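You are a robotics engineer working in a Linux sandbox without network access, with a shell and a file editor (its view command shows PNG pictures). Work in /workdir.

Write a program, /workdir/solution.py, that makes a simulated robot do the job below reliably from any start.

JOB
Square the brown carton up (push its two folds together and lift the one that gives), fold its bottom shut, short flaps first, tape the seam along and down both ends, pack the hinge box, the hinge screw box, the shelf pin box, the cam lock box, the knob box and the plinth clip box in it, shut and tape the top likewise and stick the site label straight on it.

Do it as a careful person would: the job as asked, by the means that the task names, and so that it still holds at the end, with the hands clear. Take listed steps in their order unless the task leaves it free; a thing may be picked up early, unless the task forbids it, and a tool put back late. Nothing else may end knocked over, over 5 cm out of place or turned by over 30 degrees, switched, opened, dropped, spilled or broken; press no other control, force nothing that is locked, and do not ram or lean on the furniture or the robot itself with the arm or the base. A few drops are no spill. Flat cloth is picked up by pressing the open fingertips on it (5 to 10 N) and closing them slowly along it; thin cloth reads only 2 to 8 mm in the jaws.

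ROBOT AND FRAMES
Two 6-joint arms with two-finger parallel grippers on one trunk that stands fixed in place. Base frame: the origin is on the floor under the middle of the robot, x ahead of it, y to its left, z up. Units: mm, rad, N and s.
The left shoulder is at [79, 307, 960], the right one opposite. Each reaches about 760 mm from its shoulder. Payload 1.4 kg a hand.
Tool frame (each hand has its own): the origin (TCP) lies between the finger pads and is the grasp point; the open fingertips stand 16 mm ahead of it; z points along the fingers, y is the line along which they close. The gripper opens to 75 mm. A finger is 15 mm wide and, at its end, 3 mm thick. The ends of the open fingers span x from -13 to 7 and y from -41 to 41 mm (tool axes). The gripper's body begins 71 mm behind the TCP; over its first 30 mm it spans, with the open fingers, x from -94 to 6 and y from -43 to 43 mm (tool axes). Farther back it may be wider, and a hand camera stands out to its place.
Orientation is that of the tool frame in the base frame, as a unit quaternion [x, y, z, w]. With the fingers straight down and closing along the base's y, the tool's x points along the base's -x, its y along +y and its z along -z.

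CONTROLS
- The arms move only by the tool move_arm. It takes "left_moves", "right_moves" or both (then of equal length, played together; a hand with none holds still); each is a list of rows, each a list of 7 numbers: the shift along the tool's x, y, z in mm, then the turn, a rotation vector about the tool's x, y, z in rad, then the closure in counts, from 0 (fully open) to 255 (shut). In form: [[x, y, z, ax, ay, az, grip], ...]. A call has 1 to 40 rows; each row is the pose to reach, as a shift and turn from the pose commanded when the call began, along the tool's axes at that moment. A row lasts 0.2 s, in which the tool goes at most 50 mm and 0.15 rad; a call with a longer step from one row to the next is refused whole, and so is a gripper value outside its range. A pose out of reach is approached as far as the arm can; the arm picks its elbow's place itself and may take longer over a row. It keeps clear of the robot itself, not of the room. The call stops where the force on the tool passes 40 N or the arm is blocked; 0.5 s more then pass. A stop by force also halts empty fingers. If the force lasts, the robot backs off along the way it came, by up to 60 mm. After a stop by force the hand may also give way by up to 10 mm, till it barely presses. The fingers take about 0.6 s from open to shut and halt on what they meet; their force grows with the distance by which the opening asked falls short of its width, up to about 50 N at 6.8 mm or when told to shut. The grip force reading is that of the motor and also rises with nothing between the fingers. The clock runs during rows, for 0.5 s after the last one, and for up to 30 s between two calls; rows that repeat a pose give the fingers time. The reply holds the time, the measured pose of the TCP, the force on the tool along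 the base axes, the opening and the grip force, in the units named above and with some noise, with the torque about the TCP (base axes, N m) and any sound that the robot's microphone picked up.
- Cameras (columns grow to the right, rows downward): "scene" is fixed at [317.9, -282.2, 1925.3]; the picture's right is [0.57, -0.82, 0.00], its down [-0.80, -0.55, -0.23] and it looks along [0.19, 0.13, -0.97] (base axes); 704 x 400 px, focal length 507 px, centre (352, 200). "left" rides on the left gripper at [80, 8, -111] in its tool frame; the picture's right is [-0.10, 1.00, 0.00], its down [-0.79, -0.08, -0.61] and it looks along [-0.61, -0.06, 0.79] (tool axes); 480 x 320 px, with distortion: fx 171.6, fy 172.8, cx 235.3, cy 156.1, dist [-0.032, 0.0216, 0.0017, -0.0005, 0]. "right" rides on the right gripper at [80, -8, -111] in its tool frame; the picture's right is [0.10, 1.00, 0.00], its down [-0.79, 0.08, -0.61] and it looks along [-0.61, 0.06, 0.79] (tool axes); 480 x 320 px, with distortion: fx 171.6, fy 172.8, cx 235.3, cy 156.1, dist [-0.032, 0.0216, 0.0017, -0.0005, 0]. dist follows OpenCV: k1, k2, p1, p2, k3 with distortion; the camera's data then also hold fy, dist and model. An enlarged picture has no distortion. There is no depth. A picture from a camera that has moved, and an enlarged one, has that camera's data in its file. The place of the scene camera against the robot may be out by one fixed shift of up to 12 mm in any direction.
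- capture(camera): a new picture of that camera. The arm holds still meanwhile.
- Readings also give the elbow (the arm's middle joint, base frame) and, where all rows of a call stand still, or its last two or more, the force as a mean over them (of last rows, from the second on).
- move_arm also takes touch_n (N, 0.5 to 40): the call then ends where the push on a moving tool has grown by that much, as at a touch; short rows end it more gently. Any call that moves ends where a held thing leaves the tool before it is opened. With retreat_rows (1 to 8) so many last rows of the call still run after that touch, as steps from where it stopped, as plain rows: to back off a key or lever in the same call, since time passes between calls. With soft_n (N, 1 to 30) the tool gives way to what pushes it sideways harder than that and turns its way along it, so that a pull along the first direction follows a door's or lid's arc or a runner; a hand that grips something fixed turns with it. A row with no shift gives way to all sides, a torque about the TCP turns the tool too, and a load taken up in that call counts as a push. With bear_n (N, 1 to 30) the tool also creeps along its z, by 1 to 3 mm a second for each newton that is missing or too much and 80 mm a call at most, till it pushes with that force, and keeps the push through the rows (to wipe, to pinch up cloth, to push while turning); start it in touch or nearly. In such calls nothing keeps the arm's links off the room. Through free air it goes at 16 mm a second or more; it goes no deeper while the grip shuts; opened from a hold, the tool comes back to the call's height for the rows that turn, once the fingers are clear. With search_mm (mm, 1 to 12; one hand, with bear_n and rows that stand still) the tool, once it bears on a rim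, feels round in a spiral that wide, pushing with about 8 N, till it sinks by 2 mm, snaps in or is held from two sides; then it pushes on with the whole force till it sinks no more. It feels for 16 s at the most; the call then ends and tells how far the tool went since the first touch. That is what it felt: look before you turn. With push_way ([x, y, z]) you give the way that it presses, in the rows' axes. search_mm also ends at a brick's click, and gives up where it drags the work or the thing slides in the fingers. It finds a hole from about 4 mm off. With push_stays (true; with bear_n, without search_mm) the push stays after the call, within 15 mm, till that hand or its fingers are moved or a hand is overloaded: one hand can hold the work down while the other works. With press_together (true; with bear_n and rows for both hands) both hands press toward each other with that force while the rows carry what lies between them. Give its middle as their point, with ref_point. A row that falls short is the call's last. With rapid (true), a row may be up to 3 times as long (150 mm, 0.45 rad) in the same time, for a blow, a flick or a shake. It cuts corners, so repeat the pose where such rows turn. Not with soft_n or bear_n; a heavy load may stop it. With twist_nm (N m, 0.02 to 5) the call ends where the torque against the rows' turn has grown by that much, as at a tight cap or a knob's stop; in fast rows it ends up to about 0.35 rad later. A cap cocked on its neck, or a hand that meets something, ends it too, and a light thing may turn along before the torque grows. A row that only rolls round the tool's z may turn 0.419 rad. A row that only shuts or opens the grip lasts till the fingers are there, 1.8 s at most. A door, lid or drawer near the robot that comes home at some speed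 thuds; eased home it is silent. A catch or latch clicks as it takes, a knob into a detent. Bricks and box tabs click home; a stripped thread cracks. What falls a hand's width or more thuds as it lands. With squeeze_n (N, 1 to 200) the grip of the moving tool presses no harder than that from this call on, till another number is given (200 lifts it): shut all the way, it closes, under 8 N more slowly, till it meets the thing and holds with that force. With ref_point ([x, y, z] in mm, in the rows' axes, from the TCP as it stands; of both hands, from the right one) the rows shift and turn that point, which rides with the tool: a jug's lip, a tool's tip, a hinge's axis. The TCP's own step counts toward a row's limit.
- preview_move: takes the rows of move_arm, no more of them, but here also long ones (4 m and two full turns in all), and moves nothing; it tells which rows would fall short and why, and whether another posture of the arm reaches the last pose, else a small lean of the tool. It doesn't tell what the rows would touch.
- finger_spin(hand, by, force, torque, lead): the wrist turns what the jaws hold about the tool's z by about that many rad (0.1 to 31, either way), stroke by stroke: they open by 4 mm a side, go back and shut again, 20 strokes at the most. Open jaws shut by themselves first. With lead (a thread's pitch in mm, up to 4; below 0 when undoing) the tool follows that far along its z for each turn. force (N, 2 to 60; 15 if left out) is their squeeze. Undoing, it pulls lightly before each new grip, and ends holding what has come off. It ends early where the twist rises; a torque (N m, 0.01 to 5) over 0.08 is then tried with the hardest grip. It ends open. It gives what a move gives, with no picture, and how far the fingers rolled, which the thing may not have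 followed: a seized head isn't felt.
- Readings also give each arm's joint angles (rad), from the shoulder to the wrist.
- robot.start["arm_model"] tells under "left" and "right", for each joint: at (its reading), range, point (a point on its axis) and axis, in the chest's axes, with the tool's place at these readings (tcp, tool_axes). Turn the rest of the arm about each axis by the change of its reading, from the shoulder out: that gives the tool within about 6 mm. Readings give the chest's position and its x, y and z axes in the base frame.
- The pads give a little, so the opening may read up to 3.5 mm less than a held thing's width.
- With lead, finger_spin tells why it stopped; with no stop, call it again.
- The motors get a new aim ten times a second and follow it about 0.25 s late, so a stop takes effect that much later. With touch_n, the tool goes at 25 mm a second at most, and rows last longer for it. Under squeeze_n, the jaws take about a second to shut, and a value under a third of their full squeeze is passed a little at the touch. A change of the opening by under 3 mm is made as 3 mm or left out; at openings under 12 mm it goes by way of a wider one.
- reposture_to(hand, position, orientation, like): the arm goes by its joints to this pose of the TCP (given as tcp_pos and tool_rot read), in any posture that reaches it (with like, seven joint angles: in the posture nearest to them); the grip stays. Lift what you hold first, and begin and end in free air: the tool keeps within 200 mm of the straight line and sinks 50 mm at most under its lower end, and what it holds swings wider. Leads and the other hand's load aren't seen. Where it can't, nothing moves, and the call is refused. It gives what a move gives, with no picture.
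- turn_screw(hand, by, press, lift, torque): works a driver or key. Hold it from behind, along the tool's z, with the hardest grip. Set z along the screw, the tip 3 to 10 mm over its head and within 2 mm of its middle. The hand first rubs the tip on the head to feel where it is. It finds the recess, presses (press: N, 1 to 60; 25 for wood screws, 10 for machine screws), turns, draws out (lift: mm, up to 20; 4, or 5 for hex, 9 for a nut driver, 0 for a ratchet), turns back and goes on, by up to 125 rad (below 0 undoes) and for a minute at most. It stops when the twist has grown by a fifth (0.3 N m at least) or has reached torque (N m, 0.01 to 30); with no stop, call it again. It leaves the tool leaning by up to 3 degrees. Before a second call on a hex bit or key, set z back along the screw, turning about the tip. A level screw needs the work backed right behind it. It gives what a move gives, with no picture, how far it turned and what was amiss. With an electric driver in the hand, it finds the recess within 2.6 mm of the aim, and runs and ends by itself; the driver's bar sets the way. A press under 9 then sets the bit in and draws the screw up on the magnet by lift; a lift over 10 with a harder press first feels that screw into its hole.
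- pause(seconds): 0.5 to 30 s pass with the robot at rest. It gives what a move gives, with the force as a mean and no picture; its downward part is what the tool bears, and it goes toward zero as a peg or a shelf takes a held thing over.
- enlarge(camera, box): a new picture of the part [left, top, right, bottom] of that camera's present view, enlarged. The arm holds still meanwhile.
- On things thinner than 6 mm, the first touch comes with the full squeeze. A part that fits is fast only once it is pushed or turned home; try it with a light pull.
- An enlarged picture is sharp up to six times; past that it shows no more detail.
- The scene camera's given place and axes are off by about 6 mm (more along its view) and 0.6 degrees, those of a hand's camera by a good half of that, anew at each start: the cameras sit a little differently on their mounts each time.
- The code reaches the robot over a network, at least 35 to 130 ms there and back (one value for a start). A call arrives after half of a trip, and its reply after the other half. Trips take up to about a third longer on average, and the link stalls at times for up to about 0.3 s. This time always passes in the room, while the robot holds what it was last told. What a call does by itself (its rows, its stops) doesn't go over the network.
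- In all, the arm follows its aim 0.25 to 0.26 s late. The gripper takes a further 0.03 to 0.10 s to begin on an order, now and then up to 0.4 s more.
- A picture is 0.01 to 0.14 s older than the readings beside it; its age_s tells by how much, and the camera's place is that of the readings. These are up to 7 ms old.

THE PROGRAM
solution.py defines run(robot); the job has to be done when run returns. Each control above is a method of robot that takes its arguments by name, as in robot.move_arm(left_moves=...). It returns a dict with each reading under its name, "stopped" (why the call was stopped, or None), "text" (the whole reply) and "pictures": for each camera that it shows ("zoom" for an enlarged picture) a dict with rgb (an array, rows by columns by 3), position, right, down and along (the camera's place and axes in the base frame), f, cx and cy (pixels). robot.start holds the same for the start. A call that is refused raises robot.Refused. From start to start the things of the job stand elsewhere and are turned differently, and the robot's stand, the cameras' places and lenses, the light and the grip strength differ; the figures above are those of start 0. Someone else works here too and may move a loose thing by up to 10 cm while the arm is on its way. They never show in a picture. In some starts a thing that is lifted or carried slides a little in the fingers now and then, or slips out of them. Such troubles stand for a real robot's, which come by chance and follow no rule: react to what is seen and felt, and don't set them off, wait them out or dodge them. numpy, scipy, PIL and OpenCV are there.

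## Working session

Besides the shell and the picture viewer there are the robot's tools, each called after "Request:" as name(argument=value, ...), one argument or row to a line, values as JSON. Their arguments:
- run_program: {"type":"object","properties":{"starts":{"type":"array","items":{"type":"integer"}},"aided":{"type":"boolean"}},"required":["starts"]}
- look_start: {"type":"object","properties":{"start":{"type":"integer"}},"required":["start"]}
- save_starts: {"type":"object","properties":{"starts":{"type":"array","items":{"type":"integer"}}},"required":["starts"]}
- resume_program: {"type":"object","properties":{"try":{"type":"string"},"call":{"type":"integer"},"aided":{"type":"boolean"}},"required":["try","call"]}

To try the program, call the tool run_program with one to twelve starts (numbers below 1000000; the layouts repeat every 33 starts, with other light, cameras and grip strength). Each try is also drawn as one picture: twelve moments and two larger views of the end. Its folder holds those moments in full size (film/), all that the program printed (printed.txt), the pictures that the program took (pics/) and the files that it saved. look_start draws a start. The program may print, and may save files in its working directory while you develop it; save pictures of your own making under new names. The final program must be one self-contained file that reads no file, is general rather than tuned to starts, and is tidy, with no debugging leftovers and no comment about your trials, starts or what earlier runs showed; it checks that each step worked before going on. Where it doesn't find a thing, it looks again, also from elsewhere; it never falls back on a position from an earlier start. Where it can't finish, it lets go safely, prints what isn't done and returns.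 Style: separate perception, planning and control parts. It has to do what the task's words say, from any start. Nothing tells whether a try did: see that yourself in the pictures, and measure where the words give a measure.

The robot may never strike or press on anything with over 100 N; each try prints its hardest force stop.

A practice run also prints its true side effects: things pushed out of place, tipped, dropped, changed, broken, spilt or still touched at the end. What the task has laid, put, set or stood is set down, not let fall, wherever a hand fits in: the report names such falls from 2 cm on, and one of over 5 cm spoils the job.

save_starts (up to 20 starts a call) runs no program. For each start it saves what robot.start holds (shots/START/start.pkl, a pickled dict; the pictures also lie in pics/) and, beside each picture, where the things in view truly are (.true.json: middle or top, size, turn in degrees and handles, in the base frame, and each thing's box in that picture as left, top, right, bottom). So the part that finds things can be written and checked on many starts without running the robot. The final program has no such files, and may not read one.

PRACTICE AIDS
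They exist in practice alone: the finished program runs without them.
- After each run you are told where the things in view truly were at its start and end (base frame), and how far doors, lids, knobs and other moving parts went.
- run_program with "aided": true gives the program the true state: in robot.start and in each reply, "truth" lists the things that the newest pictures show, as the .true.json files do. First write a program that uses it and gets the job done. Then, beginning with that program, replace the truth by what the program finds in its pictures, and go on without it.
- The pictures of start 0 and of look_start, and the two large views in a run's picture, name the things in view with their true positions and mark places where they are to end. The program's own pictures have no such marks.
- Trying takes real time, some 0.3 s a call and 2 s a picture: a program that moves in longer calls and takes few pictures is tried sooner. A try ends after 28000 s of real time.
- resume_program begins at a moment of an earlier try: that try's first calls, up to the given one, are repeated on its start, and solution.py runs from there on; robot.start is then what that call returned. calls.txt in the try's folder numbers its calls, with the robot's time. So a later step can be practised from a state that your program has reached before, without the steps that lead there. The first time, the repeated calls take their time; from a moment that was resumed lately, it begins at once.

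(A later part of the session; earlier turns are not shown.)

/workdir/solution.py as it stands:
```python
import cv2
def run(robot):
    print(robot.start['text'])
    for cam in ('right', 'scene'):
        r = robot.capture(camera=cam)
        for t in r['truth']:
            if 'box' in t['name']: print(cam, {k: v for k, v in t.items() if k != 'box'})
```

View /tmp/m.png

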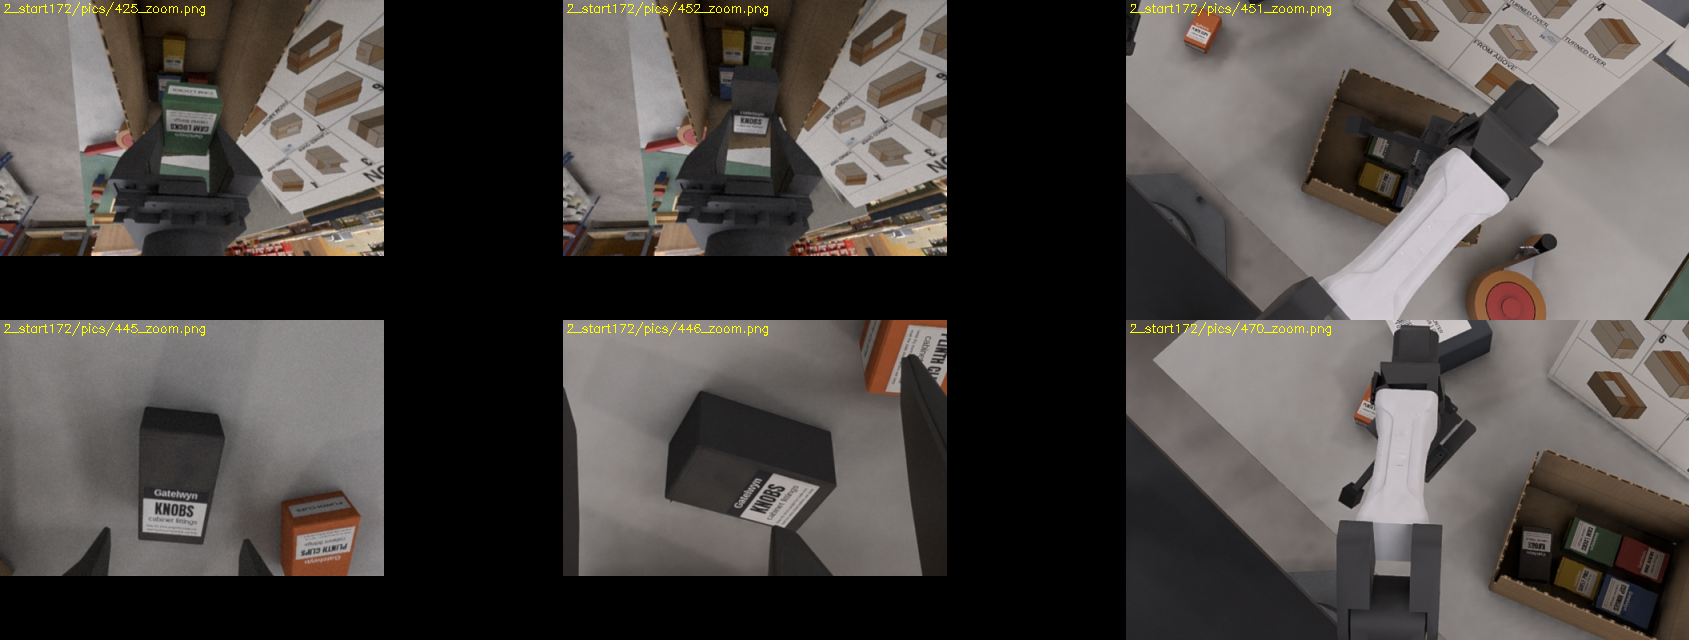

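Request:
resume_program(
  try="142_start172",
  call=410,
  aided=true,
)

```text
start 172: the program ran to its end; ended at 632 s after 2 calls; force stops 0; side effects: site knobs is still touched; picture: runs/143_start172/film.png
truly, at the start (base frame, mm): brown carton middle [411.0, -120.0, 742.0], turned -90.0 degrees; hinge box middle [405.0, 319.0, 758.0], turned -64.0 degrees; brown carton inside top [366.0, -120.0, 828.0], turned -90.0 degrees; hinge screw box middle [342.0, 158.0, 756.0], turned 165.0 degrees; shelf pin box middle [289.0, 64.0, 754.0], turned 177.0 degrees; cam lock box middle [524.0, 317.0, 757.0], turned -143.0 degrees; knob box middle [295.0, 280.0, 759.0], turned 122.0 degrees; plinth clip box middle [437.0, 108.0, 757.0], turned -72.0 degrees; site label middle [580.0, 127.0, 815.0], turned -111.0 degrees; brown carton left bottom flap middle [321.0, -84.0, 749.0], turned to 0.0 degrees (shut 90.0, open 0.0); brown carton front bottom flap middle [317.0, -119.0, 742.0], turned to 0.0 degrees (shut 90.0, open 0.0); brown carton left wall middle [411.0, -85.0, 749.0], turned to 2.0 degrees (shut 90.0, open 0.0); brown carton back bottom flap middle [316.0, -289.0, 752.0], turned to 0.0 degrees (shut 90.0, open 0.0); brown carton left top flap middle [501.0, -85.0, 749.0], turned to 0.0 degrees (shut 90.0, open 0.0); brown carton front top flap middle [505.0, -121.0, 742.0], turned to 0.0 degrees (shut 90.0, open 0.0); brown carton back wall middle [410.0, -290.0, 752.0], turned to 178.0 degrees (shut 90.0, open 0.0)
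truly, at the end (base frame, mm): brown carton middle [547.0, -260.0, 792.0], turned -70.0 degrees; hinge box middle [461.0, -367.0, 765.0], turned -160.0 degrees; brown carton inside top [466.0, -289.0, 748.0], turned -70.0 degrees; hinge screw box middle [524.0, -348.0, 763.0], turned 19.0 degrees; shelf pin box middle [441.0, -296.0, 759.0], turned 20.0 degrees; cam lock box middle [496.0, -278.0, 762.0], turned -160.0 degrees; knob box middle [436.0, -313.0, 800.0], turned 21.0 degrees; plinth clip box middle [437.0, 108.0, 757.0], turned -72.0 degrees; site label middle [580.0, 127.0, 815.0], turned -111.0 degrees; brown carton back wall middle [386.0, -325.0, 792.0], turned to 92.2 degrees (shut 90.0, open 0.0); brown carton back top flap middle [386.0, -325.0, 886.0], turned to 0.3 degrees (shut 90.0, open 0.0); brown carton back bottom flap middle [427.0, -310.0, 742.0], turned to 90.2 degrees (shut 90.0, open 0.0); brown carton right bottom flap middle [492.0, -367.0, 746.0], turned to 89.9 degrees (shut 90.0, open 0.0); brown carton front bottom flap middle [507.0, -275.0, 742.0], turned to 90.1 degrees (shut 90.0, open 0.0); brown carton right wall middle [508.0, -407.0, 792.0], turned to 87.8 degrees (shut 90.0, open 0.0); brown carton left bottom flap middle [441.0, -218.0, 746.0], turned to 89.9 degrees (shut 90.0, open 0.0)
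truly, parts that move: brown carton left bottom flap turns from 90 (shut) to 0 (open) degrees: 0 at the start, 0 to 165.4 on the way, 89.9 at the end; brown carton front bottom flap turns from 90 (shut) to 0 (open) degrees: 0 at the start, -1.5 to 90.3 on the way, 90.1 at the end; brown carton left wall turns from 90 (shut) to 0 (open) degrees: 2 at the start, 2 to 135 on the way, 87.8 at the end; brown carton back bottom flap turns from 90 (shut) to 0 (open) degrees: 0 at the start, -3.4 to 90.3 on the way, 90.2 at the end; brown carton left top flap turns from 90 (shut) to 0 (open) degrees: 0 at the start, -1.8 to 0 on the way, -1.4 at the end; brown carton front top flap turns from 90 (shut) to 0 (open) degrees: 0 at the start, -1.8 to 1.6 on the way, 0.3 at the end; brown carton back wall turns from 90 (shut) to 0 (open) degrees: 178 at the start, 45 to 178 on the way, 92.2 at the end; brown carton back top flap turns from 90 (shut) to 0 (open) degrees: 0 at the start, -1.1 to 1.7 on the way, 0.3 at the end
509, 0.853, -0.079, 0.08]
left_contact_force: [0.6, -1.0, -0.1]
left_moment: [0.04, 0.02, 0.03]
left_finger_gap: 65.5
left_grasp_force: 0.0
left_joint angles: [0.45, 0.031, 0.0, 2.016, 0.948, 1.4, -0.613]
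left_elbow: [85.0, 288.1, 1224.1]
right_tcp_pos: [439.1, -313.7, 828.9]
right_tool_rot: [0.587, 0.804, -0.089, 0.029]
right_contact_force: [-0.3, 0.6, 10.7]
right_moment: [0.13, -0.06, -0.09]
right_finger_gap: 45.1
right_grasp_force: 12.7
right_joint angles: [-0.063, 0.628, 0.0, 1.593, 0.967, 1.752, 1.203]
right_elbow: [235.0, -311.1, 1174.2]
right joints allow a turn about the tool's z of: [0.698, -3.316]
chest position: [-0.2, 0.1, 959.9]
chest axes: [[1.0, 0.0, 0.0002], [0.0, 1.0, -0.0001], [-0.0002, 0.0001, 1.0]]
right {'name': 'hinge box', 'centre': [461.0, -367.0, 765.0], 'size': [52.0, 78.0, 36.0], 'yaw': -160.0, 'tilt': 0, 'foot_top_z': [747.0, 783.0]}
right {'name': 'hinge screw box', 'centre': [524.0, -348.0, 763.0], 'size': [46.0, 70.0, 32.0], 'yaw': 19.0, 'tilt': 0, 'foot_top_z': [747.0, 779.0]}
right {'name': 'shelf pin box', 'centre': [441.0, -296.0, 759.0], 'size': [42.0, 62.0, 28.0], 'yaw': 20.0, 'tilt': 3, 'foot_top_z': [744.0, 775.0]}
right {'name': 'cam lock box', 'centre': [496.0, -278.0, 762.0], 'size': [50.0, 74.0, 34.0], 'yaw': -160.0, 'tilt': 3, 'foot_top_z': [744.0, 781.0]}
right {'name': 'knob box', 'centre': [436.0, -313.0, 800.0], 'size': [46.0, 76.0, 38.0], 'yaw': 21.0, 'tilt': 9, 'foot_top_z': [774.0, 825.0]}
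right {'name': 'plinth clip box', 'centre': [437.0, 108.0, 757.0], 'size': [44.0, 68.0, 34.0], 'yaw': -72.0, 'tilt': 0, 'foot_top_z': [740.0, 774.0]}
scene {'name': 'hinge box', 'centre': [461.0, -367.0, 765.0], 'size': [52.0, 78.0, 36.0], 'yaw': -160.0, 'tilt': 0, 'foot_top_z': [747.0, 783.0]}
scene {'name': 'hinge screw box', 'centre': [524.0, -348.0, 763.0], 'size': [46.0, 70.0, 32.0], 'yaw': 19.0, 'tilt': 0, 'foot_top_z': [747.0, 779.0]}
scene {'name': 'shelf pin box', 'centre': [441.0, -296.0, 759.0], 'size': [42.0, 62.0, 28.0], 'yaw': 20.0, 'tilt': 3, 'foot_top_z': [744.0, 775.0]}
scene {'name': 'cam lock box', 'centre': [496.0, -278.0, 762.0], 'size': [50.0, 74.0, 34.0], 'yaw': -160.0, 'tilt': 3, 'foot_top_z': [744.0, 781.0]}
scene {'name': 'knob box', 'centre': [436.0, -313.0, 800.0], 'size': [46.0, 76.0, 38.0], 'yaw': 21.0, 'tilt': 9, 'foot_top_z': [774.0, 825.0]}
scene {'name': 'plinth clip box', 'centre': [437.0, 108.0, 757.0], 'size': [44.0, 68.0, 34.0], 'yaw': -72.0, 'tilt': 0, 'foot_top_z': [740.0, 774.0]}
```

```bash
cd /workdir; cp /tmp/final13.py solution.py; grep -H "^   off " runs/*/log.txt | sed 's/runs\///; s/\/log.txt:   off//' | tr -d '[]' | awk '{d=sqrt($2*$2+$3*$3+$4*$4); n++; if(d>7) print $0, d} END{print n}'; cd dev; grep -n "^class Grasp" -A28 g_moves.py;  grep -n "^class BoxGrasp" -A75 g_moves.py; grep -n "def stowing" -B32 -A14 h_planner.py
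```

```text
065_start7 11.5 -2.3 13.  17.5083
065_start7  4.6 -1.3 14.2 14.983
069_start4 10.4 -2.5  6.7 12.6214
069_start6  8.2 -1.   5.8 10.0936
073_start1  8.1 -0.   5.  9.51893
073_start2  7.5 -0.9  6.2 9.77241
073_start2 1.1 0.7 8.6 8.69828
073_start3  6.8 -0.7  4.6 8.23954
073_start3  3.4  4.3 13.7 14.756
073_start3  7.8 -1.9 10.9 13.5374
073_start8  7.9 -2.6  6.5 10.5556
079_start10  7.9 -2.8  5.8 10.1926
079_start11  8.5 -2.   5.3 10.2147
079_start5  5.6 -3.2  7.  9.5184
079_start9  8.2 -2.9  5.3 10.1853
081_start1  6.9 -1.7  5.7 9.10988
081_start10  7.7 -2.3  6.1 10.0891
081_start10  2.1 -2.   6.6 7.20902
081_start14  6.6 -2.8  5.9 9.28493
081_start14  0.5  0.9 10.2 10.2518
081_start6  6.8 -1.9  5.9 9.20109
081_start6  1.7 -1.5  6.9 7.26292
081_start7  8.1 -2.4  6.6 10.7205
081_start7  1.4 -2.9  9.  9.55877
082_start13  7.4 -2.4  5.4 9.46995
082_start13  9.1 -1.7  4.6 10.3373
085_start12  9.2 -1.6  6.3 11.2645
085_start12  6.3 -0.3  3.5 7.21318
085_start13  6.5 -1.5  5.3 8.51998
085_start13  3.7 -1.6  5.8 7.06329
085_start15  6.7 -1.5  4.9 8.43505
085_start16  7.  -1.6  5.2 8.86566
085_start17  8.1 -5.7 10.3 14.2895
085_start17  4.4 -1.8  5.7 7.42226
085_start17  0.9 -0.6  7.7 7.7756
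085_start35  8.7 -1.9  6.2 10.8508
085_start35  5.7 -3.6  3.3 7.506
086_start17  8.3 -2.9  7.6 11.6215
086_start17  3.3 -3.   5.7 7.2374
086_start18  8.2 -3.6  6.1 10.8356
086_start18  3.3 -3.3  6.1 7.68049
086_start33  7.8 -1.6  5.6 9.73447
086_start33  5.2 -3.5  3.3 7.08378
086_start36  5.4 -1.2  5.  7.45654
086_start37  7.8 -2.2  6.  10.0837
086_start38  7.5 -1.4  6.1 9.76832
086_start41  8.3 -2.5  6.9 11.0793
086_start42  7.5 -1.6  4.1 8.69598
086_start42 12.1 -2.8  8.1 14.8277
090_start21  7.7 -1.7  5.3 9.50105
090_start22  6.9 -2.2  5.2 8.91572
090_start22  4.8 -1.6  5.3 7.32735
090_start22  5.4 -1.3  4.8 7.34098
091_start34 7.4 0.1 6.1 9.59062
091_start34  3.  -3.9  6.  7.75951
091_start35  8.2 -2.5  7.6 11.4564
091_start35  5.  -2.7  4.3 7.12601
091_start40  8.2 -1.1  5.4 9.87978
091_start43  7.  -2.1  4.9 8.79886
091_start45  7.8 -2.9  6.7 10.6836
091_start46  8.6 -2.4  6.5 11.044
091_start49  8.8 -3.6  8.6 12.8203
091_start49  3.8 -1.8  5.9 7.245
091_start49  5.1 -4.2  4.1 7.7756
091_start49  1.3 -1.1  8.8 8.96326
091_start54  8.8 -2.7  6.8 11.4442
091_start54  5.7 -3.1  3.7 7.46927
098_start39 7.2 0.5 5.4 9.01388
098_start44  8.3 -1.4  5.2 9.89394
098_start47 10.  -3.4  8.5 13.5577
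098_start47  4.7 -3.5  4.2 7.20972
098_start48  7.5 -2.   5.3 9.39894
098_start50  7.7 -2.5  4.7 9.36109
098_start50  2.4 -2.2  6.8 7.53923
098_start51  7.5 -2.4  5.8 9.78008
098_start51  2.6 -2.5  6.5 7.43371
098_start52  6.9 -2.2  5.7 9.21629
098_start53  7.  -2.7  5.7 9.42231
101_start28  8.6 -3.1  7.7 11.9524
101_start28  4.4 -3.5  4.2 7.01783
101_start31  6.4 -1.7  5.2 8.41962
102_start25  7.4 -2.4  5.2 9.35735
102_start28  8.9 -3.2  7.3 11.9474
102_start31  5.7 -1.8  6.8 9.05373
102_start6  7.5 -1.7  5.8 9.63224
102_start6  5.1 -4.4  3.4 7.5452
103_start25  8.4 -2.7  5.8 10.5589
106_start25  7.4 -1.6  5.6 9.41701
109_start33  7.4 -3.2  6.  10.0499
109_start33  5.  -3.6  3.6 7.13583
109_start34 -0.4 -0.1  7.5 7.51132
109_start34  8.3 -0.5  5.9 10.1956
109_start36  6.3 -1.5  6.4 9.10494
109_start37  8.4 -2.   6.4 10.748
109_start41  8.5 -2.7  7.  11.3375
109_start42  6.3 -2.3  4.6 8.13265
109_start45  7.8 -2.8  7.3 11.044
109_start61  1.7 -2.1  8.6 9.01443
109_start61  8.3 -3.4  7.9 11.9524
109_start61  5.7 -3.7  4.4 8.09568
111_start30  7.6 -1.6  4.7 9.078
111_start63  6.2 -2.8  5.3 8.6238
111_start63  6.4 -2.9  4.5 8.34386
113_start72  7.2 -2.5  6.5 10.017
113_start76 -0.4  0.4  7.4 7.42159
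113_start76  8.1 -2.2  6.9 10.8655
113_start76  2.8 -4.2  8.  9.45939
113_start77  6.9 -0.7  6.  9.17061
113_start79  6.4 -1.5  6.1 8.96772
113_start81  8.2 -1.5  5.7 10.0985
113_start82  7.1 -2.9  5.8 9.61561
113_start83  8.9 -2.7  7.2 11.7618
113_start83  5.4 -4.2  2.6 7.31847
113_start84  7.3 -3.4  5.6 9.80867
121_start104  6.6 -2.2  5.3 8.74586
121_start105  7.7 -1.6  4.  8.82326
121_start105 13.3 -2.9 12.6 18.5489
121_start94  7.5 -2.9  6.9 10.5958
121_start94 11.4 -1.9 10.  15.283
121_start95  8.2 -2.4  6.4 10.6752
123_start106 10.  -1.1  6.2 11.8174
123_start109  7.3 -1.4  5.2 9.07138
123_start110  8.4 -2.3  8.  11.8258
123_start112  7.2 -2.   6.6 9.96995
123_start113  8.3 -4.4  8.2 12.4696
123_start114  8.1 -1.9  5.5 9.97346
123_start128  7.7 -2.1  7.2 10.749
123_start95  8.2 -2.   5.7 10.1848
126_start110  8.5 -2.   7.2 11.3177
127_start115  7.2 -2.4  6.9 10.2572
127_start116  9.3 -4.   7.1 12.3653
127_start116  5.6 -3.7  3.  7.35187
127_start117  5.9 -3.1  7.5 10.0334
127_start118  6.8 -2.   5.2 8.7909
127_start119  7.7 -1.9  6.4 10.1912
127_start120  2.9 -2.5  8.9 9.68865
127_start120  9.  -3.1  7.  11.8157
127_start121  7.1 -1.5  5.7 9.22768
127_start122  8.5 -2.3  6.6 11.0045
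130_start123  7.  -3.   5.7 9.51262
130_start124  7.1 -1.4  6.1 9.46467
130_start125  7.7 -1.2  5.8 9.71442
130_start126  6.  -1.3  4.6 7.67138
130_start127  6.1 -2.9  6.3 9.23634
130_start127 15.3 -2.4 15.1 21.6301
130_start127  5.1 -4.   4.1 7.66942
130_start129  7.2 -2.3  5.4 9.28924
130_start130  5.4 -4.   5.1 8.43623
130_start131  6.6 -1.2  4.3 7.96806
131_start132  7.  -1.5  4.5 8.45577
131_start133  7.3 -2.   6.5 9.97697
131_start134  7.3 -2.7  6.6 10.2049
131_start135  7.  -1.1  6.2 9.41541
131_start136  6.8 -0.7  4.4 8.12958
131_start137  8.5 -2.   6.9 11.1292
131_start138  6.8 -1.4  5.4 8.79545
131_start139  1.6 -1.6  7.4 7.73822
131_start139  7.9 -1.8  5.5 9.79285
133_start140  8.9 -1.4  7.3 11.5957
133_start141  8.4 -2.6  5.3 10.2669
133_start141  5.6 -3.5  3.1 7.2952
133_start142  6.9 -2.1  5.5 9.07028
133_start142  5.9 -2.3  4.  7.48999
133_start143  1.  -0.7  8.8 8.88426
133_start143  9.4 -2.   7.6 12.2523
133_start144  8.  -2.5  5.5 10.025
133_start145  7.7 -2.1  5.3 9.58071
133_start146  5.2 -2.9  5.1 7.83964
133_start146  6.8 -3.6  6.3 9.94435
133_start147  8.8 -2.3  6.5 11.1794
138_start165  7.1 -2.4  5.9 9.53834
138_start165  6.  -3.1  3.6 7.6531
138_start166  6.  -1.3  7.  9.31075
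733
491:class Grasp(Manoeuvre):
492-    """Takes a thing from its place, which is the frame, or sets it down there."""
493-
494-    rise, squeeze = 70.0, 200.0
495-
496-    def grasp(self):
497-        """The tool's pose in the frame of the thing's place."""
498-        raise NotImplementedError
499-
500-    def at(self, up, opening):
501-        return Step((self.frame @ self.grasp()).moved(EZ * up), opening)
502-
503-    def outline(self):
504-        return [self.at(up, self.opening) for up in (self.rise, 0)]
505-
506-
507-class GunCarry(Grasp):
508-    """By the handle from behind, to lay the gun down at a goal; if need be twisted, so that the gun turns to fit."""
509-
510-    choices = dict(pitch=(75, 65, 55, 48, 42), twist=(0, -8, -16, -24, -32, -40, -52, 25, 50))
511-    rise, goal = 55.0, None
512-
513-    @property
514-    def opening(self):
515-        return min(OPEN, 55 + abs(self.twist) / 2)
516-
517-    def grasp(self):
518-        along = np.interp(self.pitch, (55, 75), (-54, -62))
519-        return facing((along, Gun.HANDLE_Y, Gun.MIDDLE_HEIGHT), self.twist, self.pitch)
546:class BoxGrasp(Grasp):
547-    """By the upper part of a box's long sides; if need be twisted, so that the box turns to fit."""
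548-
549-    choices = dict(pitch=(84, 72, 96, 60, 108, 48, 39), spare=(20, 12), twist=(0, 20, -20))
550-    squeeze, lean, trust = 16.0, 0, 0.45
551-
552-    @property
553-    def opening(self):
554-        return min(OPEN, self.box.width + self.spare + 0.6 * abs(self.twist) + 0.3 * abs(self.lean))
555-
556-    def grasp(self):
557-        point = ((self.pitch - 90) / 3.5, 0, max(self.box.height - 9, 24 + 0.3 * abs(self.lean)))
558-        return facing(point, self.twist, self.pitch, 0, self.lean)
559-
560-
561-class LeaningGrasp(BoxGrasp):
562-    """The same with the hand leaning aside, where there is no room for more."""
563-
564-    choices, trust = dict(BoxGrasp.choices, lean=(15, -15)), 0.2
565-
566-
567-class Sweep(Manoeuvre):
568-    """The fingertips pass over the origin of the frame just above boxes that lie flat, and topple one that doesn't."""
569-
570-    choices = dict(pitch=(80, 65, 50, 95))
571-
572-    def at(self, along, up):
573-        return self.step(facing((along * cos(self.course), along * sin(self.course), up), 0, self.pitch, part=TIP), 24)
574-
575-    def outline(self):
576-        return [self.at(*row) for row in ((-65, 110), (-65, 47), (0, 47), (50, 47), (50, 110))]
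577-
578-
579-class Stow(Manoeuvre):
580-    """Lowers a held box to its slot in the carton, whose place is the frame.
581-
582-    Where the hand would brush a long flap, it leans toward the middle and sets the box down on its inner edge.
583-    """
584-
585-    choices = dict(tilt=(0, 7, 14, 21))
586-
587-    def at(self, up, opening):
588-        x, _, z = self.slot.p
589-        lean = np.interp(z, (7, 40), (-12, -3) if x > 0 else (0, 6))
590-        slot = self.slot.swung(vec(math.copysign(4.5, x), 0, z), EY, lean * DEG)
591-        return self.step(slot.moved(EZ * up) @ self.grasp, opening)
592-
593-    def above(self, opening):
594-        place = Pose((-5, 0.7 * self.slot.p[1], 212), turn(EY, -self.tilt * DEG) @ self.slot.R)
595-        return self.step(place @ self.grasp, opening)
596-
597-    def outline(self):
598-        return [self.above(SHUT), self.at(45, SHUT), self.at(0, SHUT)]
599-
600-
601-class LabelGrasp(Grasp):
602-    """By the faces of the label's free end, which the fingers bend up by the pitch."""
603-
604-    choices = dict(pitch=(15, 25, 35, 5, 45))
605-    opening, rise, squeeze = 26.0, 100.0, 25.0
606-
607-    def pinching(self, shift):
608-        level = facing((0, 0, 0), self.twist, 0, self.roll, part=TIP_CORNER)
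609-        return tilted(Label.PINCH + shift, EY, self.pitch) @ level
610-
611-    def grasp(self):
612-        return self.pinching((0, 0, 0))
613-
614-    def at(self, up, opening, back=0.0):
615-        return self.step(self.pinching((-back, 0, up + self.pitch / 4 * (opening == SHUT))), opening)
616-
617-    def outline(self):
618-        return [self.at(0, self.opening, 35), self.at(0, self.opening, 8), self.at(self.rise, SHUT)]
619-
620-
621-class LabelLaying(LabelGrasp):
302-            first, found = plan[0], ease_of_all(*plan)
303-            return min(found, first.trust) * 0.75 ** first.box.failures.count(type(first)) if found > 0 else found
304-
305-        plans = []
306-        for box in self.world.loose_boxes():
307-            plans.append(self.fetching(box))
308-            if promise(plans[-1]) > Nudge.trust + 0.03 and ease_of_all(*plans[-1]) > self.GOOD:
309-                return plans[-1]
310-        for box in self.world.loose_boxes():
311-            if box.failures or self.taking_box(box, SIDES).ease < Nudge.trust:
312-                plans += [[self.nudging(box)], self.fetching(box, LeaningGrasp)]
313-        return max(plans, key=promise)
314-
315-    def slot(self, box):
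316-        """Where a box goes in the carton: in two rows from the right wall on, then on top of these.
317-
318-        The left end is used only if need be, since its flap has to be bent far in. The upper
319-        boxes lie farther apart, so that a finger between them does not push one off.
320-        """
321-        half, slots = box.length / 2, []
322-        for side, apart in ((-1, 12.5), (1, 7.5)):
323-            row = [each for each in self.world.carton.contents if each.x * side > 0]
324-            for y in (half - 111, -14, *(each.y + each.length / 2 + 9 + half for each in row), 111 - half):
325-                under = [each for each in row if abs(each.y - y) < each.length / 2 + half + 3]
326-                z = max((each.top for each in under), default=7)
327-                steady = not under or any(abs(each.y - y) < each.length / 2 and each.top > z - 16 for each in under)
328-                rank = (y + half > 111 or z + box.height > 95, y + half > 56, not steady,
329-                        (1, abs(y + 14)) if under else (0, y > -45, len(row), y == -14))
330-                x = side * (box.width / 2 + (apart if under else 4.5))
331-                slots.append((rank, Pose.flat(x, y, z, -math.pi / 2)))
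332-        return min(slots, key=lambda slot: slot[0])[1]
333-
334:    def stowing(self, grasp):
335-        carton = self.world.carton
336-        return self.suit(Stow(carton.place, slot=self.slot(grasp.box), grasp=grasp.grasp()), carton)
337-
338-    def labelling(self):
339-        """How to take the label, and how to lay it along the seam on the near half of the carton's top."""
340-        world = self.world
341-        close_work = self.supposing(carton=world.carton.supposed(place=world.carton.place.moved(-6 * EZ)))
342-
343-        @functools.cache
344-        def suited(side, twist, roll, way):
345-            place = world.carton.top() @ Pose.flat(-37, 0, 2 - Label.HEIGHT, way * DEG)
346-            hold = dict(side=side, twist=twist, roll=roll)
347-            grasp = self.suit(LabelGrasp(world.label.place, **hold), world.label)
348-            return grasp, close_work.suit(LabelLaying(place, **hold))
```

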